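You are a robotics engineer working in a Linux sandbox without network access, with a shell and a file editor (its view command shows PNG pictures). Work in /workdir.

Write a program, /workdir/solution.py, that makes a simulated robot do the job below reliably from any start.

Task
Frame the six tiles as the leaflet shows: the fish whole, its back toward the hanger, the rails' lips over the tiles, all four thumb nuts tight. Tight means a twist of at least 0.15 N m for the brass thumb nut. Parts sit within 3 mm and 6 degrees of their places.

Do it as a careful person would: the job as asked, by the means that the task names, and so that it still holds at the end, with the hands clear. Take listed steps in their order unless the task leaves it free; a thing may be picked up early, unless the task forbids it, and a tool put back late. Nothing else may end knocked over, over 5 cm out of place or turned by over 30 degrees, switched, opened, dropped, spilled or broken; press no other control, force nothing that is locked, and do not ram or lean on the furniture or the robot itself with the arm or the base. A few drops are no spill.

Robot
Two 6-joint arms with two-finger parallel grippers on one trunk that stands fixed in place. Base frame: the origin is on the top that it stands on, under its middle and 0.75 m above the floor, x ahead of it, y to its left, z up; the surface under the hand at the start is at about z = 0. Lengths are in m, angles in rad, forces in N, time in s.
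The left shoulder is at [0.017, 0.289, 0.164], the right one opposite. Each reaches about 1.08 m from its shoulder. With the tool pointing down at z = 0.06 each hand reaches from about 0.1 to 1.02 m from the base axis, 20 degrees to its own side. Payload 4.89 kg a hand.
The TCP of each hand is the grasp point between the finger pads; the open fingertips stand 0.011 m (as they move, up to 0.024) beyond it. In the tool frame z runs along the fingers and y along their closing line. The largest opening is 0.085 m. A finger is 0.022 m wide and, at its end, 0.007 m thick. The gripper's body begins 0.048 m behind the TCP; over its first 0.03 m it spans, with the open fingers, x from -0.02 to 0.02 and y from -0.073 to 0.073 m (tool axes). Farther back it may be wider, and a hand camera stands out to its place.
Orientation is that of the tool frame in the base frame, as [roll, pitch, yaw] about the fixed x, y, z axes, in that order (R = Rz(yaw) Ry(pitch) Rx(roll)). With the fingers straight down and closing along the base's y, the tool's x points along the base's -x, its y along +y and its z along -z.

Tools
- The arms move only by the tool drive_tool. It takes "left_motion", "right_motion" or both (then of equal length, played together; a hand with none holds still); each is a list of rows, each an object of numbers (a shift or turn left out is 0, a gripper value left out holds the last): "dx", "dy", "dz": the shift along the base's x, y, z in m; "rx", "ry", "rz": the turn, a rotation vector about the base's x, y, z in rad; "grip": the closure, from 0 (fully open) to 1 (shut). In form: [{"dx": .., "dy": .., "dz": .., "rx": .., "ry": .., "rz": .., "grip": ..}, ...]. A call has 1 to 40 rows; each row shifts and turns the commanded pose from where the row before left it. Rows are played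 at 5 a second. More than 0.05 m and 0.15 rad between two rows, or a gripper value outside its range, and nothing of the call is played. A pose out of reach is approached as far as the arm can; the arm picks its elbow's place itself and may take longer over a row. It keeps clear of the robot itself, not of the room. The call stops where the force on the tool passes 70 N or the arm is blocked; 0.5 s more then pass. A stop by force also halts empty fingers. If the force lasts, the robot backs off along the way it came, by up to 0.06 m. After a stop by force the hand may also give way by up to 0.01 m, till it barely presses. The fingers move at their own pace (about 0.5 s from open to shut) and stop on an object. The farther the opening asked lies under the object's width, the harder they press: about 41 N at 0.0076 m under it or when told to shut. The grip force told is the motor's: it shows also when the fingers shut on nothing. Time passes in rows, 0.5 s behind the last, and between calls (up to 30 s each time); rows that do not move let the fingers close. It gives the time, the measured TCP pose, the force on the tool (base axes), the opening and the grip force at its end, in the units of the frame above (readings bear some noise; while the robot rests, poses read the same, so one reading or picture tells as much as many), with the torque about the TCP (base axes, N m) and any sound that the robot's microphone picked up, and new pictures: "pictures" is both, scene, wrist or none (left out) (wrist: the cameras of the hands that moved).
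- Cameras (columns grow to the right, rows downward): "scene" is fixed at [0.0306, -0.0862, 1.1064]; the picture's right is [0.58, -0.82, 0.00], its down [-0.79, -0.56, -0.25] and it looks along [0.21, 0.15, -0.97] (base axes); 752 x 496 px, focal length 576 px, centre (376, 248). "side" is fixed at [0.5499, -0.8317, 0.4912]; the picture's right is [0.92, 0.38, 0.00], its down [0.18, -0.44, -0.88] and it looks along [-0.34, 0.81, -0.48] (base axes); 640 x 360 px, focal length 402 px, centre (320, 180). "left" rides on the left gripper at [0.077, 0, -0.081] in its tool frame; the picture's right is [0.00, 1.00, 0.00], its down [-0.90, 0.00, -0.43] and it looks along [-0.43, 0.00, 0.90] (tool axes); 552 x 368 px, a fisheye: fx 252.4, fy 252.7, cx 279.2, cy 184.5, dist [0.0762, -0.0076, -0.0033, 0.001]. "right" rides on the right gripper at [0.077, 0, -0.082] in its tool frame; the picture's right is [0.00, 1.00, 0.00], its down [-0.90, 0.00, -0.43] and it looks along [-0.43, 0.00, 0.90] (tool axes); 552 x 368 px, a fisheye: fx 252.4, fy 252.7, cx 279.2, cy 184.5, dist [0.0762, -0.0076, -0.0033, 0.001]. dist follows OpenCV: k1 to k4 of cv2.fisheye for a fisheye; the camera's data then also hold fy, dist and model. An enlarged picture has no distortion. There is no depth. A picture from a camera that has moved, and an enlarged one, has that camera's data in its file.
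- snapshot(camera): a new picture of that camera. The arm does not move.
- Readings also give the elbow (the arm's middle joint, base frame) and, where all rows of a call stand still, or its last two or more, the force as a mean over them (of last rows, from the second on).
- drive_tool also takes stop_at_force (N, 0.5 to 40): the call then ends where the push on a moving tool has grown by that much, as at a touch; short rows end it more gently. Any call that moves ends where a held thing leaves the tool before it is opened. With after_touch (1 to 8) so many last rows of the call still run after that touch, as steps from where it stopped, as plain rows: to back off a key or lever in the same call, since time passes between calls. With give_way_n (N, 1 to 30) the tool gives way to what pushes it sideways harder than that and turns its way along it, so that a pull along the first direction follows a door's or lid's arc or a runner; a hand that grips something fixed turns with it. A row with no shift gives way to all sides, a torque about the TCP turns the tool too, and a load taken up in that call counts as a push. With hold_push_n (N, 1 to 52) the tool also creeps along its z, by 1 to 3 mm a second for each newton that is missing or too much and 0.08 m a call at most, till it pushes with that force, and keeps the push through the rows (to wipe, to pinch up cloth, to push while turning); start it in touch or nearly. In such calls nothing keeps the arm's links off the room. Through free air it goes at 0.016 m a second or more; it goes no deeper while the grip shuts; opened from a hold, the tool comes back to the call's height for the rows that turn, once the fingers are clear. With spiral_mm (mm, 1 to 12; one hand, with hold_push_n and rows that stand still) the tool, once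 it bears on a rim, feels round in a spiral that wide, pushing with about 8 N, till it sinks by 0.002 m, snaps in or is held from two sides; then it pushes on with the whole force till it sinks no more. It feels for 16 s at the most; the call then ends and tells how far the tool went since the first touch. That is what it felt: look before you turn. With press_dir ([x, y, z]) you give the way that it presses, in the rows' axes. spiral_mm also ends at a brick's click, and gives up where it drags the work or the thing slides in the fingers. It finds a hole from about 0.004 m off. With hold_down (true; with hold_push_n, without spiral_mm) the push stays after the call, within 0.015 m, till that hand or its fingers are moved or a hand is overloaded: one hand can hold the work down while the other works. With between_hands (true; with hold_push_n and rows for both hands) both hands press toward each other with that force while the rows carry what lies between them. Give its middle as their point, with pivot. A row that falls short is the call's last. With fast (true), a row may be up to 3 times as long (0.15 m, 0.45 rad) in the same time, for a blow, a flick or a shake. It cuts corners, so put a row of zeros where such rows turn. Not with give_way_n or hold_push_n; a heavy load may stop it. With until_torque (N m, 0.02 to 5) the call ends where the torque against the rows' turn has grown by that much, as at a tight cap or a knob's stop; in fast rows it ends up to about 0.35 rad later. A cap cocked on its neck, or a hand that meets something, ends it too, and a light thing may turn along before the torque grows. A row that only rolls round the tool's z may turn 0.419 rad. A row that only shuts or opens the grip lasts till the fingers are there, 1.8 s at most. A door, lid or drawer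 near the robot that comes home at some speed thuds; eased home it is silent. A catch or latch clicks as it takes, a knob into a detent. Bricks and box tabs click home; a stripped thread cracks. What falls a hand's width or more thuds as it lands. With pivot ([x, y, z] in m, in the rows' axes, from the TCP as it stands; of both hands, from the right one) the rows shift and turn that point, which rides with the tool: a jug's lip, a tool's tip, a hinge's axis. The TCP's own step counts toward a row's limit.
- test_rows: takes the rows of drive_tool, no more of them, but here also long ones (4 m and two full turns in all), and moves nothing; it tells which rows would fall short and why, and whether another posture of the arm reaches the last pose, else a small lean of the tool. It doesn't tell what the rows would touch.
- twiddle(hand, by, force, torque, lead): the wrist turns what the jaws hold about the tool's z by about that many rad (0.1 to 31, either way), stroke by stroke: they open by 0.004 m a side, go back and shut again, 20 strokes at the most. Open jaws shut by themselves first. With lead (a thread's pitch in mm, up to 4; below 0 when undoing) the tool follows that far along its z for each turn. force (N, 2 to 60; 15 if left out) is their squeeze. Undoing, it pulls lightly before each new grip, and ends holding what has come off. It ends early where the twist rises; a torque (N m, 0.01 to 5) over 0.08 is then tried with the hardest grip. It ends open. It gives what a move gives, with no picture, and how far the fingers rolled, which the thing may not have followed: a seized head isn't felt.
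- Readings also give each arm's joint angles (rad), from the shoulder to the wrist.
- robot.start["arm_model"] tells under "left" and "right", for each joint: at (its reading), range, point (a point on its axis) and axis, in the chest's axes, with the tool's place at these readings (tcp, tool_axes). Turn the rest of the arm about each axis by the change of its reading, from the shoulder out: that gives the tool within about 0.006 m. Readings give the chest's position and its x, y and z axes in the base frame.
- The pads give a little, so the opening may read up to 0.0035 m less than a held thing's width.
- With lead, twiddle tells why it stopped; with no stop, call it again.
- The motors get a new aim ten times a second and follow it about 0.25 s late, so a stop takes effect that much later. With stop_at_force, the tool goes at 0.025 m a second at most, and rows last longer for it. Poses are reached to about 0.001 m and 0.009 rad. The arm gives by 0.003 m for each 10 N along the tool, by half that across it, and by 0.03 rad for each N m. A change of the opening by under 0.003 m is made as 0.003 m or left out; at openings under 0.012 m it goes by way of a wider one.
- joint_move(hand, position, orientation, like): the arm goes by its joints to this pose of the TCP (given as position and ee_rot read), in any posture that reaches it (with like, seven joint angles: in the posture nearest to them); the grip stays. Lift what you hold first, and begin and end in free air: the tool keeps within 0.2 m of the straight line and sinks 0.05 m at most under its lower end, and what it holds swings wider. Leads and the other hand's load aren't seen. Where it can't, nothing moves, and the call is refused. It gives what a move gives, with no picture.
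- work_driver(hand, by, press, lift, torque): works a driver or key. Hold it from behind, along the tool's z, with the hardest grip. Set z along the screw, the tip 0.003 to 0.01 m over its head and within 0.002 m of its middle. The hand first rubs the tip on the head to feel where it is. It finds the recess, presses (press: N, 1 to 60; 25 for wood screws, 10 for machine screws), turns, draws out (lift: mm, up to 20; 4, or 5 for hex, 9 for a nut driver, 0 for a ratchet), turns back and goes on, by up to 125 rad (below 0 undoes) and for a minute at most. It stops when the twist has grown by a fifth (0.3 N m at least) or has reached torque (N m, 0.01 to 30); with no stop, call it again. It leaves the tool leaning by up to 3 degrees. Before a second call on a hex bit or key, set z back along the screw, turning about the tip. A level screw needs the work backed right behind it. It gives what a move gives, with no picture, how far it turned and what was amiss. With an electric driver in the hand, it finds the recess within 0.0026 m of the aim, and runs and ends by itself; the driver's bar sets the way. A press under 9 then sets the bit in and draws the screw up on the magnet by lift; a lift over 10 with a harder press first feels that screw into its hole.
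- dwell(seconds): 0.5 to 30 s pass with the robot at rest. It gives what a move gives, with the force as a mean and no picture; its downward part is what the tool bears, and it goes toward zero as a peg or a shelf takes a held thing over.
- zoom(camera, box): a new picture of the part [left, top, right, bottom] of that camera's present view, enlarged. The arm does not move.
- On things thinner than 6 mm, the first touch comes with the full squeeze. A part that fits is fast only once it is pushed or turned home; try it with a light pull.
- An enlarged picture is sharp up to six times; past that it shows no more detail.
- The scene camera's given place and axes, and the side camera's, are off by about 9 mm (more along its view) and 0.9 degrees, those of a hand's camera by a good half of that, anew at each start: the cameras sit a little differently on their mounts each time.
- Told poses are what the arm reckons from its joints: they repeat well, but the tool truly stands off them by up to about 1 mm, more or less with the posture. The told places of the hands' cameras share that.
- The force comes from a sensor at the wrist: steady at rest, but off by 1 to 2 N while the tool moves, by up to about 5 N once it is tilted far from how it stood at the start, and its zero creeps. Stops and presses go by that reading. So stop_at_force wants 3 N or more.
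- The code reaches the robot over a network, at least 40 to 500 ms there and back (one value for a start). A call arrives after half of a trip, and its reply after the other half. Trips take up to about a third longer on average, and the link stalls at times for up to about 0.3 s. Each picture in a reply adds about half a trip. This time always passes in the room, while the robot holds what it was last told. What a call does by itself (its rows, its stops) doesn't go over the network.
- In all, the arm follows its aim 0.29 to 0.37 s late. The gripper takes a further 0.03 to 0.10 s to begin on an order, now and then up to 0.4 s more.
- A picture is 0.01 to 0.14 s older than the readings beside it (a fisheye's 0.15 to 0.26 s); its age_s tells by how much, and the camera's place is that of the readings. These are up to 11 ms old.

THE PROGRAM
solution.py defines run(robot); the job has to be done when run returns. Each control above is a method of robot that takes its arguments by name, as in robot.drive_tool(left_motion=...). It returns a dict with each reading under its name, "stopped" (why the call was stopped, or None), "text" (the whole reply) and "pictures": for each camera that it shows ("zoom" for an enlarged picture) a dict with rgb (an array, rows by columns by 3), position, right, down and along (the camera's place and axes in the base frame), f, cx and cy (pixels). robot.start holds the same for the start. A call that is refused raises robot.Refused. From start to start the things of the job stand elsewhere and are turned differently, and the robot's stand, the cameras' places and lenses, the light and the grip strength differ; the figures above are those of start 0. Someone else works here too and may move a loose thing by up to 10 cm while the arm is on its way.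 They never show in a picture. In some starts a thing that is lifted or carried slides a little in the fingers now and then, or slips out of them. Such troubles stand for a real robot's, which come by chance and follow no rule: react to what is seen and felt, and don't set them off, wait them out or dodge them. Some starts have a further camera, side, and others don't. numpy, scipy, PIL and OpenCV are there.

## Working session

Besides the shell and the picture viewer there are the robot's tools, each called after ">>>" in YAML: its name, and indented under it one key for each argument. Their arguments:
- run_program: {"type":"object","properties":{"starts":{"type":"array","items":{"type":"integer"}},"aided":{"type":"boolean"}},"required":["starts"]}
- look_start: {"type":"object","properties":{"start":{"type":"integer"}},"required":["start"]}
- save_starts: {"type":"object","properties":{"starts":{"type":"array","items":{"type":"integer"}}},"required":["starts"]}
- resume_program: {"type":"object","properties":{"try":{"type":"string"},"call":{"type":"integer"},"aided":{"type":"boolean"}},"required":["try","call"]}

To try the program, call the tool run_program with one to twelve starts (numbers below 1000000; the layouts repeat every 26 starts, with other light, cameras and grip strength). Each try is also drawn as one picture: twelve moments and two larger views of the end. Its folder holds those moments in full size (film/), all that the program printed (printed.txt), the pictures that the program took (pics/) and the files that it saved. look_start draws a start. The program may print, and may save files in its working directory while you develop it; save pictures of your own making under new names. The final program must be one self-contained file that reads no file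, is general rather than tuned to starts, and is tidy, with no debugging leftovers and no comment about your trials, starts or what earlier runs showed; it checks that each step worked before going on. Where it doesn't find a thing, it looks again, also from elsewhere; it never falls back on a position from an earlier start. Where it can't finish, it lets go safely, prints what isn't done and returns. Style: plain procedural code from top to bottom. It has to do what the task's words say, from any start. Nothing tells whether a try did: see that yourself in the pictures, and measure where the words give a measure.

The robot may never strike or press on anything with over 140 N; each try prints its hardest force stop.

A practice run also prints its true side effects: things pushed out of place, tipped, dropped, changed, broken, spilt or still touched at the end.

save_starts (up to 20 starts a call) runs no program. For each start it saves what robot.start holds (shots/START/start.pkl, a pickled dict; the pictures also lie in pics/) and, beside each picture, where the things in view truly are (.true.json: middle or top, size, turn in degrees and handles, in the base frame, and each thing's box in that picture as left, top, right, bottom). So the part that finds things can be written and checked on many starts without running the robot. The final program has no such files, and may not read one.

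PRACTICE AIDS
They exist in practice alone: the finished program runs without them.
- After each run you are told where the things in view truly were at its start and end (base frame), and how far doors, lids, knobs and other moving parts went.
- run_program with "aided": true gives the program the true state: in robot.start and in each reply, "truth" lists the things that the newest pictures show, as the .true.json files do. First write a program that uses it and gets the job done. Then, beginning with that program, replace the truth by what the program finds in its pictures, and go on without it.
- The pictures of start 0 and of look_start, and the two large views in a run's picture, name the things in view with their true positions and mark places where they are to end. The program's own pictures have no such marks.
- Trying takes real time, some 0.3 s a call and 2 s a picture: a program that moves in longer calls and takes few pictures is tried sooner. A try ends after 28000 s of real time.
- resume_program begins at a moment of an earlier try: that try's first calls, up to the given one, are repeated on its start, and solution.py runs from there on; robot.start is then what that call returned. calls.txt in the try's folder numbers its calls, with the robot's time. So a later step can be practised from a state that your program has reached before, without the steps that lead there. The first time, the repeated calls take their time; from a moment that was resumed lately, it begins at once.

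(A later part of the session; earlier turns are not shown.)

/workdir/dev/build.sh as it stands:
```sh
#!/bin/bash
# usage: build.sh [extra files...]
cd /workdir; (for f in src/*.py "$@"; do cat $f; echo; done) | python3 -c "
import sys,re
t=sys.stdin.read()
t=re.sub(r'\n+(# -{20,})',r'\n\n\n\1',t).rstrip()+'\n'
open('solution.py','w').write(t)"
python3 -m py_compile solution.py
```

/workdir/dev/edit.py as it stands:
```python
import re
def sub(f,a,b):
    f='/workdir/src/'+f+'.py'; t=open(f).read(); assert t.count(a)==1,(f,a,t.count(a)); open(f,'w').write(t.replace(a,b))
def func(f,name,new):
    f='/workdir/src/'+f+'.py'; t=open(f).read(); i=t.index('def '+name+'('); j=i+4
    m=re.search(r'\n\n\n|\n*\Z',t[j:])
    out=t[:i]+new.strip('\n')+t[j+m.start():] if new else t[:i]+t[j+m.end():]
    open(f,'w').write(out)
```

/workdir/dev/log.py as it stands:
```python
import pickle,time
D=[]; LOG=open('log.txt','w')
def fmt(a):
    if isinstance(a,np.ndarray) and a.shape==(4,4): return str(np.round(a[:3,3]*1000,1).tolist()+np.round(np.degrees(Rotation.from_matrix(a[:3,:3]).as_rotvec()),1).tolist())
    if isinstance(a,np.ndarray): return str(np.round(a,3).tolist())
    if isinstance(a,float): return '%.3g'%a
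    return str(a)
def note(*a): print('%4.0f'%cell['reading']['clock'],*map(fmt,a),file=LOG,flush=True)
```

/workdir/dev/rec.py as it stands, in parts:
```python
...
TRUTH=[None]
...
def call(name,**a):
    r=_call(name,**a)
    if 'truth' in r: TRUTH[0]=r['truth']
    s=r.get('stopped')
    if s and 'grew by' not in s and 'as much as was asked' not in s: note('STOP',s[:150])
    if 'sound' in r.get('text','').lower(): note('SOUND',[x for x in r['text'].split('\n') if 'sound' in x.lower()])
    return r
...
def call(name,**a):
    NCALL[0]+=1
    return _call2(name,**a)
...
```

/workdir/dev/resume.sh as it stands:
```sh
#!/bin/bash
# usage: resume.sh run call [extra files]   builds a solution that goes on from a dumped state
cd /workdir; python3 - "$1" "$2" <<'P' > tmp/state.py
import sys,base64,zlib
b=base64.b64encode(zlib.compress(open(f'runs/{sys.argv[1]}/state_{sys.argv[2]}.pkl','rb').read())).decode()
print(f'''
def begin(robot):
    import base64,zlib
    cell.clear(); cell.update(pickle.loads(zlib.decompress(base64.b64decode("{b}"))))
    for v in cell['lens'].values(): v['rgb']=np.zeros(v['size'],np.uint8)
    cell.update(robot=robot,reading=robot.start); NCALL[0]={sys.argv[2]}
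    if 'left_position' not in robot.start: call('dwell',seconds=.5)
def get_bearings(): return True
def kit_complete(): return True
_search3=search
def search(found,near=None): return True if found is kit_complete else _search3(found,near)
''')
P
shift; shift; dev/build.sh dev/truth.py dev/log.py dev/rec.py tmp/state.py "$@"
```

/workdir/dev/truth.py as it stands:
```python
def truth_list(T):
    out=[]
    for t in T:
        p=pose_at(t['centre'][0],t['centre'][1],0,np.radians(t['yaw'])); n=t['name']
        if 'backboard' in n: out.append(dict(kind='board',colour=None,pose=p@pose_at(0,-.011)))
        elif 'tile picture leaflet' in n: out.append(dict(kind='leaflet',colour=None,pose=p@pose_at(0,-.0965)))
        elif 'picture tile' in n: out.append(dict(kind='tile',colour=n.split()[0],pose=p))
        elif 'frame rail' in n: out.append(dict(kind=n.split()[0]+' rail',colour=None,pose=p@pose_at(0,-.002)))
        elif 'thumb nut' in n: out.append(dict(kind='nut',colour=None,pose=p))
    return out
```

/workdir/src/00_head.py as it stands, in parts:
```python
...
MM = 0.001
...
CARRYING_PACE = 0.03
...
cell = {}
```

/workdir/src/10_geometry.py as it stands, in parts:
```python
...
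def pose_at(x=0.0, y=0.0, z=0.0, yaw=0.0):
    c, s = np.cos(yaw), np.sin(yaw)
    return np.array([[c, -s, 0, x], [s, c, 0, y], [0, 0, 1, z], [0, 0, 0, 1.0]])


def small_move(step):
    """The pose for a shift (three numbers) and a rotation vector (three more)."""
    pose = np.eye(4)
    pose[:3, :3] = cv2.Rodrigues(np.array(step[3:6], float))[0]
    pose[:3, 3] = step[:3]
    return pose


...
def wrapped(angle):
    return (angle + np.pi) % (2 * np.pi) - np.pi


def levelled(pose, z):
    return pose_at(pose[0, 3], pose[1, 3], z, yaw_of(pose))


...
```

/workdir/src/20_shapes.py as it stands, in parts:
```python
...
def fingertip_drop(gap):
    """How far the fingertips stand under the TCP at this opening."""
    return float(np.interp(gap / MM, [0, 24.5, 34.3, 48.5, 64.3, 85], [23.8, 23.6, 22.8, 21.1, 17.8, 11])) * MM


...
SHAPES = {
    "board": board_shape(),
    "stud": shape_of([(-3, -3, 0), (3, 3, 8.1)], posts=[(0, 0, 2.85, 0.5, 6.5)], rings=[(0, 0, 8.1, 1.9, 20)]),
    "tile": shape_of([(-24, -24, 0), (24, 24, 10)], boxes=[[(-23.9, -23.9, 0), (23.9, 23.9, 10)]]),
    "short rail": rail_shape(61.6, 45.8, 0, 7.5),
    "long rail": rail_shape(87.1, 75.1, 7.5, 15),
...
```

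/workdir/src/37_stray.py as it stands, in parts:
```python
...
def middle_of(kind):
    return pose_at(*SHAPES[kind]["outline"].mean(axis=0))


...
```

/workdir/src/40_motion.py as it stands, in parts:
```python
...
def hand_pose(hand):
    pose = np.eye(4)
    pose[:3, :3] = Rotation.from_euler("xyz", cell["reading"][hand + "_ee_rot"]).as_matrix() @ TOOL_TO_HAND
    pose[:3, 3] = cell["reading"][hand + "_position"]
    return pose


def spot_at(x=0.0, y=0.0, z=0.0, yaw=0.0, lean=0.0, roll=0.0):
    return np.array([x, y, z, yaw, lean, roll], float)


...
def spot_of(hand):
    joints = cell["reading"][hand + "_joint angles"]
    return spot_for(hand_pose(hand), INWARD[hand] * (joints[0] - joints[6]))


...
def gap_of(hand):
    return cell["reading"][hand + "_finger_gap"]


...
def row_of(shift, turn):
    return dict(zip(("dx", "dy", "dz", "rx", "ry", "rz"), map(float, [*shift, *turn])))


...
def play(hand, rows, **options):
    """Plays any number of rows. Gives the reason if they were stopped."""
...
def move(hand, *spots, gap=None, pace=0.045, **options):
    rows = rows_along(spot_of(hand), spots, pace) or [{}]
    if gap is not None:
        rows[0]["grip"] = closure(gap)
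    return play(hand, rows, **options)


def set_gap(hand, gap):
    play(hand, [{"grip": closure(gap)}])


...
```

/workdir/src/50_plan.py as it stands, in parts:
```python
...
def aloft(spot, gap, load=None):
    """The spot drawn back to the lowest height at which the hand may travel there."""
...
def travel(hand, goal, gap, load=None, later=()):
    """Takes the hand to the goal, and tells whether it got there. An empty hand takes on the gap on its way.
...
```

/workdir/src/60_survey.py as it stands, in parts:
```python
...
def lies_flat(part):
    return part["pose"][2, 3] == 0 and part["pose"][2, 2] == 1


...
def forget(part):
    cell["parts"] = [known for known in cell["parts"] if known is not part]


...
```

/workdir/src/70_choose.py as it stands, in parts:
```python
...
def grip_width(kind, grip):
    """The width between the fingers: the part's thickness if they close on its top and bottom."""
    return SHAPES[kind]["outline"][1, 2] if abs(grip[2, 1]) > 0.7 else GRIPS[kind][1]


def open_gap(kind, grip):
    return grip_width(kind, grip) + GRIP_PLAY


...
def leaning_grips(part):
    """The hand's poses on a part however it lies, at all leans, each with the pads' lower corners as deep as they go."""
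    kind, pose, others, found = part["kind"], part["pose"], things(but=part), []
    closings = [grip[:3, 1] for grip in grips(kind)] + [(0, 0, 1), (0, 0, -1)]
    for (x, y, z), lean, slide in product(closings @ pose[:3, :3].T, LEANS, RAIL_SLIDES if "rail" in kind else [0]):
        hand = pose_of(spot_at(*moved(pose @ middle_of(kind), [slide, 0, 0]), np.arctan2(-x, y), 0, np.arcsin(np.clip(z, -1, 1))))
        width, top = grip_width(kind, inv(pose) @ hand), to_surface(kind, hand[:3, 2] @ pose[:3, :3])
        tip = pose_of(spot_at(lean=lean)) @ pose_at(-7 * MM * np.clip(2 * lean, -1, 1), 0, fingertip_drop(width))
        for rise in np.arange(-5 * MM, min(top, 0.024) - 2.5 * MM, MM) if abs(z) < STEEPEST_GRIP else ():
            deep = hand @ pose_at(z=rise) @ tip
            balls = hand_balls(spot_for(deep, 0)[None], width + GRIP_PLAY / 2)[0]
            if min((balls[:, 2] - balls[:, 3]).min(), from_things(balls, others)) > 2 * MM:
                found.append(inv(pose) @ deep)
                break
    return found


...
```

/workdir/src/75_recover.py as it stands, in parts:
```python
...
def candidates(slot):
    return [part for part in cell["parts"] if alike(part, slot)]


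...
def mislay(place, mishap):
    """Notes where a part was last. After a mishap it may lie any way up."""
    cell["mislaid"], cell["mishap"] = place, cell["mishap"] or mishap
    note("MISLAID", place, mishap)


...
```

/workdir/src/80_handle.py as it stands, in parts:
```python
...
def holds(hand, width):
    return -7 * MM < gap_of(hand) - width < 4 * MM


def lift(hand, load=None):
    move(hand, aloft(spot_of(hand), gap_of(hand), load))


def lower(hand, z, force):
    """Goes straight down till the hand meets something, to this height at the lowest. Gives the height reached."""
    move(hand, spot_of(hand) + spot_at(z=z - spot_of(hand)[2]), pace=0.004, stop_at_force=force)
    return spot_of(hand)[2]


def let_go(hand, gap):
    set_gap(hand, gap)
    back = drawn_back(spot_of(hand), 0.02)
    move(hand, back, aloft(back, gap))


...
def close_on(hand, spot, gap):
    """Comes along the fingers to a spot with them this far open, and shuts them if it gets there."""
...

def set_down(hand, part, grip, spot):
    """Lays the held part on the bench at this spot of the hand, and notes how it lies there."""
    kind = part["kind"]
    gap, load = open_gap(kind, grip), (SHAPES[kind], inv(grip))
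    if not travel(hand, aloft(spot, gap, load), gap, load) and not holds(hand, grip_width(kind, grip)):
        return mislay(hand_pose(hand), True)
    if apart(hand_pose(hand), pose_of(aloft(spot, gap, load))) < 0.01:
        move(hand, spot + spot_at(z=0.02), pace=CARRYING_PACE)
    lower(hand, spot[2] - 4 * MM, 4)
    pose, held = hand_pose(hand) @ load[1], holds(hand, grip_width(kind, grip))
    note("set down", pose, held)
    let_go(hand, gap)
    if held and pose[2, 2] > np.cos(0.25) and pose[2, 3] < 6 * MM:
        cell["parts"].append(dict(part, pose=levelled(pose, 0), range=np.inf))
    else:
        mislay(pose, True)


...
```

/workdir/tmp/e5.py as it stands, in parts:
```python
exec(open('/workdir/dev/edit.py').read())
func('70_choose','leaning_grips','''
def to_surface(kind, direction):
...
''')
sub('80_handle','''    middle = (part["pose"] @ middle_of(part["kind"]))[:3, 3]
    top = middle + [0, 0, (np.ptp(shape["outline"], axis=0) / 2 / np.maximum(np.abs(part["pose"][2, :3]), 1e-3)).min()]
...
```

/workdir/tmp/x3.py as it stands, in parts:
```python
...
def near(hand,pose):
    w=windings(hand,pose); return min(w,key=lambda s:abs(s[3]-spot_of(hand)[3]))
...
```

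>>> run_program:
  starts: [3,21]
  aided: true

```text
start 3: the program ran to its end; ended at 1006 s after 580 calls; force stops 0; side effects: none; picture: runs/027_start3/film.png
truly, at the start (base frame, m): picture backboard middle [0.23, 0.011, 0.019], turned -148.0 degrees; blue picture tile middle [0.318, 0.308, 0.005], turned -101.0 degrees; pink picture tile middle [0.354, 0.414, 0.005], turned 175.0 degrees; yellow picture tile middle [0.268, 0.388, 0.005], turned -98.0 degrees; green picture tile middle [0.502, 0.33, 0.005], turned -158.0 degrees; purple picture tile middle [0.286, 0.182, 0.005], turned -80.0 degrees; orange picture tile middle [0.146, 0.275, 0.005], turned 134.0 degrees; short frame rail middle [0.4, -0.192, 0.008], turned 98.0 degrees; long frame rail middle [0.417, 0.158, 0.008], turned -90.0 degrees; short frame rail middle [0.162, -0.196, 0.008], turned 167.0 degrees; long frame rail middle [0.464, -0.059, 0.008], turned -83.0 degrees; brass thumb nut middle [0.412, -0.426, 0.007], turned -92.0 degrees; brass thumb nut middle [0.212, -0.306, 0.007], turned 52.0 degrees; brass thumb nut middle [0.521, -0.249, 0.007], turned -146.0 degrees; brass thumb nut middle [0.404, -0.323, 0.007], turned 40.0 degrees; tile picture leaflet middle [0.617, 0.013, 0.133], turned -93.0 degrees
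truly, at the end (base frame, m): picture backboard middle [0.229, 0.009, 0.019], turned -148.0 degrees; blue picture tile middle [0.279, 0.024, 0.019], turned -148.0 degrees; pink picture tile middle [0.236, -0.002, 0.019], turned -148.0 degrees; yellow picture tile middle [0.193, -0.03, 0.019], turned -148.0 degrees; green picture tile middle [0.252, 0.067, 0.019], turned -148.0 degrees; purple picture tile middle [0.21, 0.04, 0.019], turned -148.0 degrees; orange picture tile middle [0.166, 0.013, 0.019], turned -148.0 degrees; short frame rail middle [0.295, 0.065, 0.022], turned 122.0 degrees; long frame rail middle [0.417, 0.158, 0.008], turned -90.0 degrees; short frame rail middle [0.15, -0.027, 0.022], turned -58.0 degrees; long frame rail middle [0.33, -0.212, 0.008], turned -98.0 degrees; brass thumb nut middle [0.412, -0.426, 0.007], turned -92.0 degrees; brass thumb nut middle [0.212, -0.306, 0.007], turned 52.0 degrees; brass thumb nut middle [0.521, -0.249, 0.007], turned -146.0 degrees; brass thumb nut middle [0.404, -0.323, 0.007], turned 40.0 degrees; steel spindle middle [0.233, 0.689, 0.041], turned 90.0 degrees
Not done: long rail at the back, long rail at the belly, thumb nut 1, thumb nut 2, thumb nut 3, thumb nut 4

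start 21: the program ran to its end; ended at 1132 s after 580 calls; force stops 0; side effects: none; picture: runs/027_start21/film.png
truly, at the start (base frame, m): picture backboard middle [0.343, 0.028, 0.019], turned -173.0 degrees; blue picture tile middle [0.093, 0.152, 0.005], turned -95.0 degrees; pink picture tile middle [0.206, 0.258, 0.005], turned 160.0 degrees; yellow picture tile middle [0.295, 0.314, 0.005], turned -152.0 degrees; green picture tile middle [0.545, 0.23, 0.005], turned 169.0 degrees; purple picture tile middle [0.294, 0.395, 0.005], turned 128.0 degrees; orange picture tile middle [0.358, 0.218, 0.005], turned -13.0 degrees; short frame rail middle [0.231, -0.173, 0.008], turned -159.0 degrees; long frame rail middle [0.484, 0.027, 0.008], turned -89.0 degrees; short frame rail middle [0.059, -0.198, 0.008], turned 10.0 degrees; long frame rail middle [0.399, -0.183, 0.008], turned 76.0 degrees; brass thumb nut middle [0.286, -0.316, 0.007], turned -108.0 degrees; brass thumb nut middle [0.352, -0.344, 0.007], turned -131.0 degrees; brass thumb nut middle [0.281, -0.439, 0.007], turned 6.0 degrees; brass thumb nut middle [0.425, -0.348, 0.007], turned -107.0 degrees; tile picture leaflet middle [0.619, -0.03, 0.133], turned -90.0 degrees
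truly, at the end (base frame, m): picture backboard middle [0.343, 0.028, 0.019], turned -173.0 degrees; blue picture tile middle [0.395, 0.02, 0.019], turned -173.0 degrees; pink picture tile middle [0.346, 0.014, 0.019], turned -173.0 degrees; yellow picture tile middle [0.294, 0.008, 0.019], turned -174.0 degrees; green picture tile middle [0.389, 0.07, 0.019], turned -173.0 degrees; purple picture tile middle [0.339, 0.064, 0.019], turned -173.0 degrees; orange picture tile middle [0.289, 0.058, 0.019], turned -173.0 degrees; short frame rail middle [0.27, -0.2, 0.008], turned -165.0 degrees; long frame rail middle [0.484, 0.027, 0.008], turned -89.0 degrees; short frame rail middle [0.059, -0.198, 0.008], turned 10.0 degrees; long frame rail middle [0.399, -0.183, 0.008], turned 76.0 degrees; brass thumb nut middle [0.286, -0.316, 0.007], turned -108.0 degrees; brass thumb nut middle [0.352, -0.344, 0.007], turned -131.0 degrees; brass thumb nut middle [0.281, -0.439, 0.007], turned 6.0 degrees; brass thumb nut middle [0.425, -0.348, 0.007], turned -107.0 degrees; small turntable leaflet middle [0.429, 0.86, 0.133], turned -90.0 degrees
Not done: short rail at the tail, short rail at the head, long rail at the back, long rail at the belly, thumb nut 1, thumb nut 2, thumb nut 3, thumb nut 4
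```

```bash
cd /workdir; cat > dev/brief.sh <<'P'
#!/bin/bash
# usage: brief.sh run [from-time]
awk -v t=${2:-0} '$1>=t' /workdir/runs/$1/log.txt | grep -vE "^ *[0-9]+ (board |load |close on|confirm|down |rail at|touch|stud fit|calibrated)" | cut -c1-${3:-170}
P
chmod +x dev/brief.sh; dev/brief.sh 027_start3; echo; dev/brief.sh 027_start21
```

```text
 129 STATE 79 pink tile real 72
 129 plan pink tile left [0.353, 0.416, 0.026, -0.092, -0.0, 0.0] [0.239, -0.002, 0.04, 0.557, -0.0, 0.0] 1 0
 143 MISLAID [352.6, 416.3, 0.0, 0.0, 0.0, 174.7] False
 143 STATE 83 pink tile real 77
 148 STATE 86 pink tile real 79
 148 plan pink tile left [0.422, 0.394, 0.026, -0.099, -0.0, 0.0] [0.239, -0.002, 0.04, 0.557, -0.0, 0.0] 1 0
 179 slot pink tile [-0.3, -0.5, -0.5, 0.1, 0.3, 0.0] 0.823
 179 STATE 110 blue tile real 98
 179 plan blue tile left [0.316, 0.309, 0.026, 1.385, -0.0, 0.0] [0.281, 0.025, 0.04, 0.557, -0.0, 0.0] 1 0
 207 slot blue tile [0.3, -0.6, -0.9, 0.1, -0.3, 0.2] 0.812
 207 STATE 134 yellow tile real 117
 207 plan detour left [0.269, 0.388, 0.024, -0.131, 0.262, 0.0] [0.262, 0.33, 0.024, -0.131, 0.262, 0.0] 1 None
 225 set down [259.6, 329.6, 3.0, -0.1, -0.0, -97.5] True
 227 STATE 149 yellow tile real 127
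 227 plan yellow tile right [0.26, 0.33, 0.026, 1.441, -0.0, 0.0] [0.192, -0.03, 0.04, 0.556, -0.0, 0.0] 1 0
 267 slot yellow tile [0.6, -0.5, -0.3, -0.3, 0.1, 0.1] 0.643
 267 STATE 175 purple tile real 152
 267 plan purple tile right [0.285, 0.183, 0.026, 0.185, -0.0, 0.0] [0.21, 0.043, 0.04, -1.016, -0.0, 0.0] 1 0
 293 slot purple tile [-0.9, 0.7, -0.4, 0.2, -0.1, -0.1] 0.926
 293 STATE 198 green tile real 171
 293 plan green tile left [0.5, 0.329, 0.026, 1.935, -0.0, 0.0] [0.261, 0.075, 0.04, 2.127, -0.0, 0.0] 1 0
 332 slot green tile [-8.2, -1.2, -0.1, -0.1, -0.1, -0.2] 0.418
 339 nudge [-1.0, 0.0] 8.33 0.971
 343 slot green tile [0.8, -1.4, -0.2, -0.2, -0.3, 0.0] 0.44
 350 nudge [0.0, -1.0] 1.43 0.471
 354 slot green tile [0.8, -1.4, -0.3, -0.0, -0.3, 0.0] 0.44
 363 nudge [0.0, -1.0] 1.42 0.258
 367 slot green tile [0.8, -1.4, -0.2, -0.1, -0.3, 0.1] 0.421
 373 nudge [0.0, -1.0] 1.4 -0.352
 377 slot green tile [0.7, 0.3, -0.6, 0.4, -0.2, 0.1] 0.92
 377 STATE 263 orange tile real 216
 377 plan orange tile right [0.146, 0.278, 0.026, 2.339, -0.0, 0.0] [0.159, 0.022, 0.04, 3.698, -0.0, 0.0] 0.842 0
 420 slot orange tile [-0.6, -8.5, -0.4, -0.5, 0.3, -0.1] 0.851
 428 nudge [0.0, -1.0] 8.58 0.878
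 432 slot orange tile [-0.7, 0.6, -0.3, -0.1, 0.5, -0.1] 0.866
 432 STATE 300 short rail at the tail real 245
 432 plan short rail at the head right [0.398, -0.19, 0.033, 1.714, -0.0, 0.0] [0.296, 0.065, 0.047, 2.129, -0.0, 0.0] 1 0
 458 slot short rail at the head [-0.1, -0.7, 0.9, 0.4, 0.4, -0.1] 0.819
 458 STATE 320 short rail at the tail real 260
 458 plan short rail at the tail left [0.164, -0.194, 0.033, -3.373, -0.0, 0.0] [0.152, -0.025, 0.047, -1.008, -0.0, 0.0] 1 0
 488 STOP stopped in row 4 (left hand): the held thing left the tool; the commanded pose is now the measured one
 488 DROPPED short rail [0.161, -0.168, 0.085, -3.009, -0.0, 0.001]
 488 MISLAID [161.0, -167.5, 85.2, 0.0, -0.1, -172.4] True
 488 STATE 331 short rail at the tail real 270
 513 examine short rail None [162.8, -185.3, 7.5, 0.0, 0.0, 172.1] [162.9, -183.6, 0.3, 0.2, 1.0, 172.1] 0.732
 513 STATE 344 short rail at the tail real 284
 513 plan short rail at the tail left [0.163, -0.186, 0.033, -3.28, -0.0, 0.0] [0.152, -0.025, 0.047, -1.008, -0.0, 0.0] 1 0
 546 rubbed [-0.112, -0.656, 0.562, -0.07, -2.0, 1.593] [-0.7, 0.2, 6.1] [0.2, 0.01, 0.08]
 551 slot short rail at the tail [-0.4, -0.8, 1.4, 0.2, 0.6, 0.1] 0.686
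 551 STATE 368 long rail at the back real 309
 551 plan long rail at the belly left [0.462, -0.057, 0.033, -1.443, -0.0, 0.0] [0.19, 0.07, 0.047, -2.583, -0.0, 0.0] 1 0
 561 STOP stopped in row 2 (left hand): the held thing left the tool; the commanded pose is now the measured one
 561 DROPPED long rail [0.463, -0.059, 0.086, -1.447, -0.002, 0.001]
 561 MISLAID [462.8, -58.6, 85.7, -0.1, -0.1, -82.9] True
 561 STATE 375 long rail at the back real 313
 584 examine long rail None [495.6, -54.6, 7.5, 0.0, 0.0, 83.5] [498.5, -53.7, 14.9, -119.2, 133.1, -2.4] 0.787
 584 STATE 387 long rail at the back real 326
 584 plan detour left [0.492, -0.093, 0.026, 1.461, 0.0, -0.035] [0.354, -0.091, 0.038, 0.675, 0.087, 0.96] 0.00991 None
 595 MISLAID [498.5, -53.7, 14.9, -119.2, 133.1, -2.4] True
 595 STATE 393 long rail at the back real 330
 638 examine long rail None [496.6, -52.9, 8.3, 118.0, -132.3, -3.4] [498.4, -53.9, 15.2, -119.4, 133.4, -1.5] 0.629
 638 STATE 411 long rail at the back real 358
 638 plan detour left [0.491, -0.096, 0.027, 1.467, -0.262, -0.025] [0.394, -0.131, 0.037, 1.673, -0.087, -0.96] 0.0217 None
 660 set down [409.9, -89.9, 27.7, -92.2, 100.0, -54.5] True
 663 MISLAID [409.9, -89.9, 27.7, -92.2, 100.0, -54.5] True
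 663 STATE 423 long rail at the back real 369
 706 examine long rail None [417.8, -90.5, 7.5, 0.0, 0.0, 82.5] [421.5, -92.1, 15.2, 118.4, -135.0, -1.4] 0.735
 706 STATE 443 long rail at the back real 390
 706 plan detour left [0.42, -0.092, 0.026, 1.44, -0.0, 0.016] [0.327, -0.151, 0.034, 1.444, -0.0, 0.873] 1 None
 728 set down [319.6, -150.4, 20.6, 92.1, -105.1, -48.9] True
 730 MISLAID [319.6, -150.4, 20.6, 92.1, -105.1, -48.9] True
 730 STATE 457 long rail at the back real 401
 752 examine long rail None [303.0, -142.3, 7.5, 0.0, 0.0, 82.8] [304.3, -148.9, 14.7, -118.4, 134.2, -1.3] 0.764
 752 STATE 469 long rail at the back real 414
 752 plan detour left [0.302, -0.149, 0.026, 1.446, -0.0, -0.023] [0.34, -0.179, 0.034, 1.443, -0.0, -0.873] 1 None
 771 set down [350.3, -179.8, 24.4, -91.8, 104.2, -48.7] True
 774 MISLAID [350.3, -179.8, 24.4, -91.8, 104.2, -48.7] True
 774 STATE 480 long rail at the back real 426
 801 examine long rail None [362.8, -179.1, 7.5, 0.0, 0.0, 83.4] [364.1, -180.1, 14.9, -119.8, 134.1, -0.3] 0.721
 801 STATE 492 long rail at the back real 441
 801 plan detour left [0.362, -0.18, 0.026, 1.458, -0.0, -0.005] [0.4, -0.179, 0.034, 1.458, -0.0, -0.873] 1 None
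 825 set down [410.5, -180.1, 24.4, -92.7, 103.6, -48.8] True
 828 MISLAID [410.5, -180.1, 24.4, -92.7, 103.6, -48.8] True
 828 STATE 503 long rail at the back real 454
 854 examine long rail None [421.2, -180.2, 7.5, 0.0, 0.0, 83.0] [425.0, -181.5, 15.6, -119.2, 134.6, -0.1] 0.557
 854 STATE 518 long rail at the back real 472
 854 plan detour left [0.423, -0.181, 0.027, 1.45, 0.0, -0.003] [0.37, -0.149, 0.034, 1.448, -0.0, -0.873] 1 None
 878 set down [380.9, -149.4, 24.5, -91.9, 104.3, -48.6] True
 880 MISLAID [380.9, -149.4, 24.5, -91.9, 104.3, -48.6] True
 880 STATE 530 long rail at the back real 482
 904 examine long rail None [389.5, -151.7, 7.5, 0.0, 0.0, 82.9] [393.4, -152.1, 15.1, -118.5, 134.1, -1.1] 0.816
 904 STATE 542 long rail at the back real 496
 904 plan detour left [0.391, -0.152, 0.026, 1.447, -0.0, -0.021] [0.31, -0.209, 0.034, 1.443, -0.0, -0.873] 1 None
 928 set down [319.8, -209.8, 24.6, -91.9, 104.2, -48.0] True
 931 MISLAID [319.8, -209.8, 24.6, -91.9, 104.2, -48.0] True
 931 STATE 556 long rail at the back real 507
 994 examine long rail None [327.9, -209.4, 7.5, 0.0, 0.0, 82.4] [330.7, -210.9, 14.8, -117.8, 135.0, -1.5] 0.675

 142 STATE 79 pink tile real 75
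 142 plan pink tile right [0.206, 0.259, 0.026, 2.801, -0.0, 0.0] [0.346, 0.012, 0.04, 3.26, -0.0, 0.0] 1 0
 181 slot pink tile [-0.0, 0.0, -0.9, 0.0, 0.2, -0.2] 0.95
 181 STATE 102 blue tile real 95
 181 plan blue tile right [0.093, 0.152, 0.026, 1.483, -0.0, 0.0] [0.398, 0.019, 0.04, 0.119, -0.0, 0.0] 1 0
 203 STOP stopped in row 3 (right hand): the held thing left the tool; the commanded pose is now the measured one
 204 DROPPED tile [0.397, 0.019, 0.054, 0.119, 0.005, 0.004]
 204 MISLAID [397.4, 18.9, 53.7, 0.2, 0.3, 6.8] True
 204 STATE 117 pink tile real 110
 224 slot pink tile [-0.2, -0.0, -0.7, 0.1, 0.1, -0.3] 0.766
 224 STATE 123 blue tile real 119
 266 examine tile blue [395.5, 30.0, 21.2, -5.7, 11.4, -171.1] [394.4, 29.5, 15.1, -0.7, 6.9, -173.5] 0.839
 266 STATE 142 blue tile real 142
 266 plan detour left [0.395, 0.028, 0.039, -3.031, 0.0, -0.08] [0.26, 0.18, 0.024, -3.031, -0.0, 0.0] 0.694 None
 286 set down [261.0, 180.3, 0.4, -0.3, 0.1, -173.7] True
 288 STATE 153 pink tile real 156
 293 slot pink tile [-0.2, 0.0, -0.7, 0.1, 0.4, -0.3] 0.898
 293 STATE 157 blue tile real 159
 293 plan blue tile left [0.261, 0.18, 0.026, -3.032, -0.0, 0.0] [0.397, 0.019, 0.04, -3.022, -0.0, 0.0] 1 0
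 322 slot blue tile [1.2, -0.4, -0.6, -0.1, 0.8, 0.0] 0.9
 322 STATE 179 yellow tile real 179
 322 plan yellow tile right [0.293, 0.314, 0.026, 0.487, -0.0, 0.0] [0.293, 0.007, 0.04, 0.119, -0.0, 0.0] 1 0
 370 slot yellow tile [-1.0, -0.1, -0.9, -0.3, -0.3, -0.3] 0.68
 370 STATE 206 purple tile real 206
 370 plan detour right [0.291, 0.394, 0.024, 3.797, 0.262, 0.0] [0.288, 0.329, 0.024, 3.797, 0.262, 0.0] 1 None
 394 set down [290.0, 330.4, 0.3, -0.1, -0.4, 127.5] True
 397 STATE 219 purple tile real 219
 397 plan purple tile right [0.29, 0.33, 0.026, 0.654, -0.0, 0.0] [0.34, 0.066, 0.04, 1.689, -0.0, 0.0] 1 0
 431 slot purple tile [-0.9, 0.2, -0.7, -0.6, 0.2, -0.1] 0.866
 431 STATE 242 green tile real 239
 431 plan green tile left [0.545, 0.229, 0.026, 1.37, -0.0, 0.0] [0.399, 0.074, 0.04, 1.69, -0.0, 0.0] 1 0
 470 slot green tile [-8.5, 0.6, -0.6, 0.6, -0.3, 0.1] 0.898
 477 nudge [-1.0, 0.0] 8.58 1.65
 482 slot green tile [0.8, 0.7, -0.1, 0.3, -0.3, 0.1] 0.946
 482 STATE 272 orange tile real 266
 482 plan orange tile left [0.357, 0.218, 0.026, 1.343, -0.0, 0.0] [0.278, 0.059, 0.04, -1.45, -0.0, 0.0] 1 0
 498 STOP stopped in row 14 (left hand): the held thing left the tool; the commanded pose is now the measured one
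 498 DROPPED tile [0.312, 0.127, 0.085, -0.265, -0.005, 0.007]
 498 MISLAID [311.6, 126.9, 84.6, 0.3, -0.3, -15.2] True
 498 STATE 281 orange tile real 273
 518 examine tile orange [323.0, 140.2, 5.0, -0.0, -0.0, -125.6] [321.3, 140.8, 6.7, -13.6, -11.8, -124.3] 0.819
 518 STATE 293 orange tile real 283
 518 plan detour left [0.324, 0.146, 0.029, -0.621, -0.0, -0.248] [0.351, 0.179, 0.024, -0.621, 0.087, 0.0] 1 None
 536 set down [350.4, 180.0, -0.3, -0.8, 1.9, -125.4] True
 539 STATE 304 pink tile real 293
 546 slot pink tile [-0.5, -0.1, -0.3, -0.1, 0.0, -0.1] 0.946
 546 STATE 308 blue tile real 296
 551 slot blue tile [1.0, -0.5, -0.4, -0.2, 0.7, -0.1] 0.925
 551 STATE 312 yellow tile real 298
 555 slot yellow tile [0.3, -0.3, -0.8, -0.2, 0.4, -0.4] 0.764
 555 STATE 316 purple tile real 301
 560 slot purple tile [-0.4, 0.6, -0.2, 0.2, 0.6, 0.1] 0.847
 560 STATE 320 green tile real 303
 564 slot green tile [1.2, 0.6, -0.5, 0.2, 0.8, 0.1] 0.812
 564 STATE 324 orange tile real 306
 564 plan orange tile left [0.35, 0.18, 0.026, -2.189, -0.0, 0.0] [0.285, 0.067, 0.04, -3.02, -0.0, 0.0] 1 0
 576 STOP stopped in row 2 (left hand): the held thing left the tool; the commanded pose is now the measured one
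 576 DROPPED tile [0.35, 0.18, 0.084, -2.187, -0.003, -0.004]
 576 MISLAID [350.3, 179.9, 84.3, -0.3, 0.1, -125.3] True
 576 STATE 331 orange tile real 312
 597 examine tile orange [359.4, 180.7, 5.0, -0.0, -0.0, -111.7] [359.4, 180.5, -0.5, 1.6, 1.0, 68.2] 0.719
 597 STATE 343 orange tile real 323
 597 plan orange tile left [0.359, 0.181, 0.026, -0.381, -0.0, 0.0] [0.279, 0.059, 0.04, -1.45, -0.0, 0.0] 1 0
 625 slot orange tile [9.9, 1.4, -1.1, 0.2, 0.2, 0.1] 0.975
 633 nudge [1.0, 0.0] 9.96 0.134
 637 slot orange tile [-0.8, 1.0, -0.7, -0.3, 0.5, 0.1] 0.898
 637 STATE 373 short rail at the tail real 350
 637 plan short rail at the tail left [0.232, -0.172, 0.033, -2.784, -0.0, 0.0] [0.257, 0.029, 0.047, -1.45, -0.0, 0.0] 1 0
 652 STOP stopped in row 2 (left hand): the held thing left the tool; the commanded pose is now the measured one
 652 DROPPED short rail [0.23, -0.173, 0.085, -2.782, 0.002, 0.0]
 652 MISLAID [230.2, -172.6, 85.1, 0.2, -0.0, -159.4] True
 652 STATE 381 short rail at the tail real 355
 690 examine short rail None [237.5, -188.1, 7.5, -0.0, -0.0, -161.6] [236.5, -188.4, 15.4, -29.3, 177.6, 0.2] 0.853
 690 STATE 398 short rail at the tail real 373
 690 plan detour left [0.236, -0.186, 0.026, 0.327, -0.0, 0.002] [0.257, -0.231, 0.034, 0.326, -0.0, -0.873] 1 None
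 711 set down [260.2, -239.9, 24.6, -25.6, 154.2, -71.7] True
 714 MISLAID [260.2, -239.9, 24.6, -25.6, 154.2, -71.7] True
 714 STATE 409 short rail at the tail real 384
 789 examine short rail None [265.2, -256.2, 7.5, 0.0, 0.0, 19.9] [266.5, -257.7, 15.5, -31.2, 177.0, -1.0] 0.671
 789 STATE 433 short rail at the tail real 417
 789 plan detour left [0.266, -0.256, 0.027, 0.348, -0.0, -0.012] [0.262, -0.157, 0.034, 0.35, -0.0, 0.873] 1 None
 809 set down [260.3, -149.8, 21.3, 27.1, -153.9, -71.6] True
 812 MISLAID [260.3, -149.8, 21.3, 27.1, -153.9, -71.6] True
 812 STATE 444 short rail at the tail real 429
 838 examine short rail None [253.6, -131.4, 7.5, 0.0, 0.0, 24.1] [254.6, -132.1, 15.4, -38.7, 175.5, -2.1] 0.769
 838 STATE 456 short rail at the tail real 443
 838 plan detour left [0.254, -0.13, 0.026, 0.435, 0.0, -0.024] [0.256, -0.171, 0.034, 0.434, -0.0, -0.873] 1 None
 850 STOP stopped in row 5 (left hand): the held thing left the tool; the commanded pose is now the measured one
 853 MISLAID [254.6, -132.1, 15.4, -38.7, 175.5, -2.1] True
 853 STATE 463 short rail at the tail real 451
 877 examine short rail None [258.5, -137.1, 7.5, -0.0, -0.0, -150.9] [257.6, -136.9, 15.1, -45.4, 174.2, 0.4] 0.839
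 877 STATE 475 short rail at the tail real 464
 877 plan detour left [0.257, -0.135, 0.026, -2.632, 0.0, -0.004] [0.255, -0.172, 0.034, -2.632, -0.0, 0.873] 1 None
 897 set down [259.8, -179.3, 24.4, -38.5, 147.7, -69.0] True
 900 MISLAID [259.8, -179.3, 24.4, -38.5, 147.7, -69.0] True
 900 STATE 486 short rail at the tail real 474
 944 examine short rail None [267.4, -192.6, 7.5, 0.0, 0.0, 30.1] [267.7, -194.5, 15.7, -46.6, 173.6, -1.2] 0.87
 944 STATE 501 short rail at the tail real 494
 944 plan detour left [0.267, -0.193, 0.027, 0.524, -0.0, -0.014] [0.225, -0.142, 0.034, 0.524, -0.0, -0.873] 1 None
 970 set down [230.3, -149.5, 24.1, -40.0, 147.4, -68.6] True
 973 MISLAID [230.3, -149.5, 24.1, -40.0, 147.4, -68.6] True
 973 STATE 514 short rail at the tail real 506
1021 examine short rail None [238.3, -160.8, 7.5, -0.0, -0.0, -156.8] [237.1, -161.1, 15.2, -36.3, 176.1, -1.0] 0.788
1021 STATE 532 short rail at the tail real 527
1021 plan detour left [0.236, -0.159, 0.026, -2.735, -0.0, 0.012] [0.256, -0.201, 0.034, -2.735, -0.0, 0.873] 1 None
1038 STOP stopped in row 4 (left hand): the held thing left the tool; the commanded pose is now the measured one
1038 MISLAID [235.7, -154.3, 85.7, 6.4, -29.5, -154.2] True
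1038 STATE 540 short rail at the tail real 535
1058 examine short rail None [230.0, -140.7, 7.5, 0.0, 0.0, 22.5] [229.4, -141.3, 15.0, -37.2, 176.0, -0.6] 0.868
1058 STATE 552 short rail at the tail real 548
1058 plan detour left [0.229, -0.139, 0.026, -2.725, 0.0, 0.006] [0.256, -0.171, 0.034, -2.725, -0.0, 0.873] 1 None
1082 set down [260.6, -180.6, 24.4, -32.3, 151.0, -70.9] True
1085 MISLAID [260.6, -180.6, 24.4, -32.3, 151.0, -70.9] True
1085 STATE 563 short rail at the tail real 559
1120 examine short rail None [268.5, -199.5, 7.5, 0.0, 0.0, 14.7] [269.6, -201.6, 15.2, -23.0, 178.5, -0.0] 0.773
```

```bash
cd /workdir; grep -E "^ *(59[0-9]|64[0-9]|65[0-9]|71[0-9]) close" runs/027_start3/log.txt; grep -E "close on" runs/027_start21/log.txt | tail -7; cat > tmp/e6.py <<'P'
exec(open('/workdir/dev/edit.py').read())
sub('70_choose','np.arange(-5 * MM, min(top, 0.024) - 2.5 * MM, MM)','np.arange(-2 * MM if "rail" in kind else -5 * MM, min(top, 0.024) - 2.5 * MM, MM)')
func('80_handle','set_down','''
def tip_over(hand):
    """Leaves a part that stands on an edge sideways, so that the upper finger tips it the way the hand is rolled."""
    start = spot_of(hand) + spot_at(z=2 * MM)
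    aside = -np.sign(start[5]) * pose_at(yaw=start[3])[:3, 1]
    move(hand, start)
    set_gap(hand, gap_of(hand) + 4 * MM)
    move(hand, start + spot_at(*0.035 * aside), pace=0.005, stop_at_force=8)
    lift(hand)


def set_down(hand, part, grip, spot):
    """Lays the held part on the bench at this spot of the hand, and notes how it lies there."""
    kind = part["kind"]
    gap, load = open_gap(kind, grip), (SHAPES[kind], inv(grip))
    if travel(hand, aloft(spot, gap, load), gap, load):
        move(hand, spot + spot_at(z=0.02), pace=CARRYING_PACE)
    if not holds(hand, grip_width(kind, grip)):
        return mislay(hand_pose(hand), True)
    lower(hand, spot[2] - 7 * MM, 4)
    pose, held = hand_pose(hand) @ load[1], holds(hand, grip_width(kind, grip))
    note("set down", pose, held, (spot_of(hand) - spot)[2] * 1000)
    if abs(spot[5]) > 0.5:
        tip_over(hand)
    else:
        let_go(hand, gap)
    if held and pose[2, 2] > np.cos(0.25) and pose[2, 3] < 6 * MM:
        cell["parts"].append(dict(part, pose=levelled(pose, 0), range=np.inf))
    else:
        mislay(pose, True)
''')
P
python3 tmp/e6.py; cat > tmp/stop.py <<'P'
_w2=work_on; CNT=[0]
def work_on(step):
    CNT[0]+=1
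    if CNT[0]>LIMIT: raise SystemExit
    return _w2(step)
P
echo "LIMIT=6" > tmp/lim.py; dev/resume.sh 027_start21 398 tmp/lim.py tmp/stop.py
```

```text
 593 close on left [-0.519, -0.78, 6.2, 1.813, -4.0, 1.275] 0.0355 0
 651 close on left [0.225, -0.506, 3.548, -7.242, 0.723, 9.115] 0.0221 24.7
 702 close on left [0.682, 0.193, -0.221, 10.012, 2.0, 1.13] 0.0261 42.4
 799 close on left [0.216, -0.024, -0.008, 0.099, 4.0, 1.43] 0.0261 42.4
 848 close on left [-0.699, 0.699, -0.646, 5.055, 2.0, -2.003] 0.0261 41.9
 888 close on left [0.084, 0.203, 0.32, -0.045, -2.0, 4.587] 0.0261 41.7
 961 close on left [0.222, -0.869, -0.327, 2.294, 0.0, 1.014] 0.0261 41.5
1033 close on left [0.071, -0.269, 0.018, 0.152, -2.0, 3.656] 0.0261 41.8
1073 close on left [0.087, 0.22, -0.609, 0.261, 7.0, -2.825] 0.0261 41.6
```

>>> resume_program:
  try: "027_start21"
  call: 398
  aided: true

```text
start 21: the program ran to its end; ended at 869 s after 80 calls; force stops 0; side effects: none; picture: runs/028_start21/film.png
truly, at the start (base frame, m): picture backboard middle [0.343, 0.028, 0.019], turned -173.0 degrees; blue picture tile middle [0.093, 0.152, 0.005], turned -95.0 degrees; pink picture tile middle [0.206, 0.258, 0.005], turned 160.0 degrees; yellow picture tile middle [0.295, 0.314, 0.005], turned -152.0 degrees; green picture tile middle [0.545, 0.23, 0.005], turned 169.0 degrees; purple picture tile middle [0.294, 0.395, 0.005], turned 128.0 degrees; orange picture tile middle [0.358, 0.218, 0.005], turned -13.0 degrees; short frame rail middle [0.231, -0.173, 0.008], turned -159.0 degrees; long frame rail middle [0.484, 0.027, 0.008], turned -89.0 degrees; short frame rail middle [0.059, -0.198, 0.008], turned 10.0 degrees; long frame rail middle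 [0.399, -0.183, 0.008], turned 76.0 degrees; brass thumb nut middle [0.286, -0.316, 0.007], turned -108.0 degrees; brass thumb nut middle [0.352, -0.344, 0.007], turned -131.0 degrees; brass thumb nut middle [0.281, -0.439, 0.007], turned 6.0 degrees; brass thumb nut middle [0.425, -0.348, 0.007], turned -107.0 degrees; tile picture leaflet middle [0.619, -0.03, 0.133], turned -90.0 degrees
truly, at the end (base frame, m): picture backboard middle [0.343, 0.028, 0.019], turned -173.0 degrees; blue picture tile middle [0.395, 0.02, 0.019], turned -173.0 degrees; pink picture tile middle [0.346, 0.014, 0.019], turned -173.0 degrees; yellow picture tile middle [0.294, 0.008, 0.019], turned -174.0 degrees; green picture tile middle [0.389, 0.07, 0.019], turned -173.0 degrees; purple picture tile middle [0.339, 0.064, 0.019], turned -173.0 degrees; orange picture tile middle [0.289, 0.058, 0.019], turned -173.0 degrees; short frame rail middle [0.232, -0.156, 0.008], turned -161.0 degrees; long frame rail middle [0.484, 0.027, 0.008], turned -89.0 degrees; short frame rail middle [0.059, -0.198, 0.008], turned 10.0 degrees; long frame rail middle [0.399, -0.183, 0.008], turned 76.0 degrees; brass thumb nut middle [0.286, -0.316, 0.007], turned -108.0 degrees; brass thumb nut middle [0.352, -0.344, 0.007], turned -131.0 degrees; brass thumb nut middle [0.281, -0.439, 0.007], turned 6.0 degrees; brass thumb nut middle [0.425, -0.348, 0.007], turned -107.0 degrees; plaster mould foot middle [0.03, -0.75, 0.013], turned -87.0 degrees
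gave up
```

```bash
cd /workdir; cut -c1-170 runs/028_start21/log.txt; ls runs/028_start21 runs/028_start21/film
```

```text
 690 STATE 398 short rail at the tail real 242
 690 plan detour left [0.236, -0.186, 0.029, 0.327, -0.0, 0.002] [0.256, -0.229, 0.034, 0.326, -0.0, -0.873] 1 None
 701 close on left [0.18, -0.0, -0.321, -1.988, 2.0, 1.13] 0.0221 41.6
 710 set down [260.3, -239.7, 23.0, -25.3, 154.2, -72.1] True -3.18
 717 MISLAID [260.3, -239.7, 23.0, -25.3, 154.2, -72.1] True
 717 STATE 411 short rail at the tail real 254
 744 examine short rail None [262.5, -248.0, 7.5, 0.0, 0.0, 18.8] [263.8, -249.5, 15.4, -29.3, 177.4, -1.9] 0.813
 744 STATE 424 short rail at the tail real 269
 744 plan detour left [0.263, -0.247, 0.029, 0.328, -0.0, -0.021] [0.226, -0.199, 0.034, 0.328, -0.0, -0.873] 1 None
 770 close on left [-1.039, 0.193, 0.18, -0.912, 4.0, 3.892] 0.0221 41.7
 780 set down [230.2, -210.4, 23.0, -25.5, 154.3, -72.2] True -3.18
 786 MISLAID [230.2, -210.4, 23.0, -25.5, 154.3, -72.2] True
 786 STATE 439 short rail at the tail real 283
 815 examine short rail None [233.9, -217.8, 7.5, 0.0, 0.0, 18.6] [234.2, -220.1, 14.9, -29.1, 177.3, -1.2] 0.759
 815 STATE 452 short rail at the tail real 297
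 815 plan detour left [0.234, -0.218, 0.029, 0.326, 0.0, -0.014] [0.226, -0.139, 0.034, 0.324, -0.0, -0.873] 1 None
 826 close on left [0.397, 0.274, 0.894, 1.028, -0.0, -1.264] 0.0221 42
 836 set down [230.2, -149.5, 25.9, -25.5, 154.2, -71.9] True -0.184
 842 MISLAID [230.2, -149.5, 25.9, -25.5, 154.2, -71.9] True
 842 STATE 466 short rail at the tail real 309
 868 examine short rail None [233.2, -157.5, 7.5, -0.0, -0.0, -162.1] [232.1, -157.3, 15.4, 29.5, -177.6, -0.4] 0.918
runs/028_start21:
D.pkl
calls.txt
film
film.png
log.txt
pics
printed.txt
solution.py
state_398.pkl
state_411.pkl
state_424.pkl
state_439.pkl
state_452.pkl
state_466.pkl

runs/028_start21/film:
00_0s.png
01_43s.png
02_70s.png
03_110s.png
04_142s.png
05_200s.png
06_271s.png
07_379s.png
08_472s.png
09_649s.png
10_765s.png
11_869s.png
```

```bash
cd /workdir; cat > tmp/flip.py <<'P'
def truth_rail(name,near):
    r=call('snapshot',camera='left'); T=[t for t in TRUTH[0] if t['name']==name]
    return min(T,key=lambda t:np.linalg.norm(t['centre'][:2]-near[:2])) if T else None
def assemble():
    hand='left'; step=cell['steps'][6]; kind='short rail'
    part=[p for p in candidates(step[0]) if not lies_flat(p)][0]; pose=part['pose']; forget(part)
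    for phi,side,tip,arc in VARIANTS:
        # side +1: toward the lip
        mid=(pose@middle_of(kind))[:3,3]; lipdir=pose[:3,1]; yaw=np.arctan2(-lipdir[0],lipdir[1]); flip=1
        if abs(wrapped(yaw-.33))>np.pi/2: yaw=yaw+np.pi; flip=-1
        yaw=.33+wrapped(yaw-.33)
        body=pose[:3,3]
        spot=spot_at(body[0],body[1],tip*MM+fingertip_drop(.022),yaw)
        travel(hand,aloft(spot,.036),.036); close_on(hand,spot,.036)
        move(hand,spot+spot_at(z=.03))
        put=spot_at(.25,-.2,.05,.33,0,-flip*side*np.radians(phi))
        move(hand,put); z=lower(hand,.02,4)
        f=cell['reading']['left_ft_force'],cell['reading']['left_moment']
        start=spot_of(hand); aside=-np.sign(start[5])*pose_at(yaw=start[3])[:3,1]
        play(hand,[{'dz':MM}]); set_gap(hand,gap_of(hand)+3*MM)
        rows=[row_of(aside*a*MM+[0,0,b*MM],[0,0,0]) for a,b in np.diff([(0,0)]+arc,axis=0)]
        play(hand,rows); lift(hand); move(hand,spot_at(.25,-.2,.12,.33))
        t=truth_rail('short frame rail',np.array([.25,-.2]))
        note('FLIP',phi,side,tip,z*1000,f,'->',t['tilt'],t['centre'],t['yaw'])
        if t['tilt']<150:
            cell['parts']=[p for p in cell['parts']]; return
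        d=np.radians(t['yaw']); new=pose_at(*t['centre'][:2],0,d)@small_move([0,0,.015,np.pi,0,0])
        if new[:3,1]@lipdir<0: new=new@pose_at(yaw=np.pi)
        pose=new@pose_at(0,-.002)
ARC=[(3,1.5),(6,3),(9,4),(12,4.5),(16,4.5),(20,4.5),(25,5),(35,8)]
VARIANTS=[(33,-1,7,ARC),(33,1,6,ARC),(25,-1,6,[(3,2),(6,4),(9,5),(12,6),(16,6),(20,6),(25,6),(35,8)]),(42,1,7,[(3,1),(6,2),(9,3),(12,3),(16,3),(20,3),(25,3),(35,5)])]
P
dev/resume.sh 027_start21 398 tmp/flip.py
```

```text
(no output)
```

>>> resume_program:
  try: "027_start21"
  call: 398
  aided: true

```text
start 21: the program ran to its end; ended at 786 s after 56 calls; force stops 0; side effects: none; picture: runs/029_start21/film.png
truly, at the start (base frame, m): picture backboard middle [0.343, 0.028, 0.019], turned -173.0 degrees; blue picture tile middle [0.093, 0.152, 0.005], turned -95.0 degrees; pink picture tile middle [0.206, 0.258, 0.005], turned 160.0 degrees; yellow picture tile middle [0.295, 0.314, 0.005], turned -152.0 degrees; green picture tile middle [0.545, 0.23, 0.005], turned 169.0 degrees; purple picture tile middle [0.294, 0.395, 0.005], turned 128.0 degrees; orange picture tile middle [0.358, 0.218, 0.005], turned -13.0 degrees; short frame rail middle [0.231, -0.173, 0.008], turned -159.0 degrees; long frame rail middle [0.484, 0.027, 0.008], turned -89.0 degrees; short frame rail middle [0.059, -0.198, 0.008], turned 10.0 degrees; long frame rail middle [0.399, -0.183, 0.008], turned 76.0 degrees; brass thumb nut middle [0.286, -0.316, 0.007], turned -108.0 degrees; brass thumb nut middle [0.352, -0.344, 0.007], turned -131.0 degrees; brass thumb nut middle [0.281, -0.439, 0.007], turned 6.0 degrees; brass thumb nut middle [0.425, -0.348, 0.007], turned -107.0 degrees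; tile picture leaflet middle [0.619, -0.03, 0.133], turned -90.0 degrees
truly, at the end (base frame, m): picture backboard middle [0.343, 0.028, 0.019], turned -173.0 degrees; blue picture tile middle [0.395, 0.02, 0.019], turned -173.0 degrees; pink picture tile middle [0.346, 0.014, 0.019], turned -173.0 degrees; yellow picture tile middle [0.294, 0.008, 0.019], turned -174.0 degrees; green picture tile middle [0.389, 0.07, 0.019], turned -173.0 degrees; purple picture tile middle [0.339, 0.064, 0.019], turned -173.0 degrees; orange picture tile middle [0.289, 0.058, 0.019], turned -173.0 degrees; short frame rail middle [0.256, -0.216, 0.008], turned -161.0 degrees; long frame rail middle [0.484, 0.027, 0.008], turned -89.0 degrees; short frame rail middle [0.059, -0.198, 0.008], turned 10.0 degrees; long frame rail middle [0.399, -0.183, 0.008], turned 76.0 degrees; brass thumb nut middle [0.286, -0.316, 0.007], turned -108.0 degrees; brass thumb nut middle [0.352, -0.344, 0.007], turned -131.0 degrees; brass thumb nut middle [0.281, -0.439, 0.007], turned 6.0 degrees; brass thumb nut middle [0.425, -0.348, 0.007], turned -107.0 degrees; small turntable leaflet middle [0.429, 0.86, 0.133], turned -90.0 degrees
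Not done: short rail at the tail, short rail at the head, long rail at the back, long rail at the belly, thumb nut 1, thumb nut 2, thumb nut 3, thumb nut 4
```

```bash
cd /workdir; cut -c1-200 runs/029_start21/log.txt
```

```text
 701 close on left [-0.447, -0.037, 0.28, 3.012, 2.0, 1.593] 0.0221 42
 715 FLIP 33 -1 7 31.9 ([-1.2, 0.5, 1.9], [-0.15, -0.15, -0.18]) -> 180 [0.246, -0.186, 0.008] -161
 721 close on left [0.049, -0.709, -1.02, -0.02, -2.0, -1.593] 0.0221 41.8
 734 FLIP 33 1 6 32.1 ([0.1, 0.5, 0.1], [-0.13, -0.09, 0.08]) -> 180 [0.256, -0.212, 0.008] -161
 741 close on left [1.349, 0.591, 0.88, -0.02, 2.0, -1.593] 0.0221 41.8
 755 FLIP 25 -1 6 32.2 ([-0.5, 0.8, 1.4], [-0.19, -0.03, -0.07]) -> 180 [0.245, -0.19, 0.008] -161
 762 close on left [0.049, 0.491, -0.32, -0.02, 1.0, 1.593] 0.0221 42.1
 776 FLIP 42 1 7 32.6 ([-0.6, 0.9, -0.6], [-0.24, -0.14, 0.15]) -> 180 [0.256, -0.216, 0.008] -161
```

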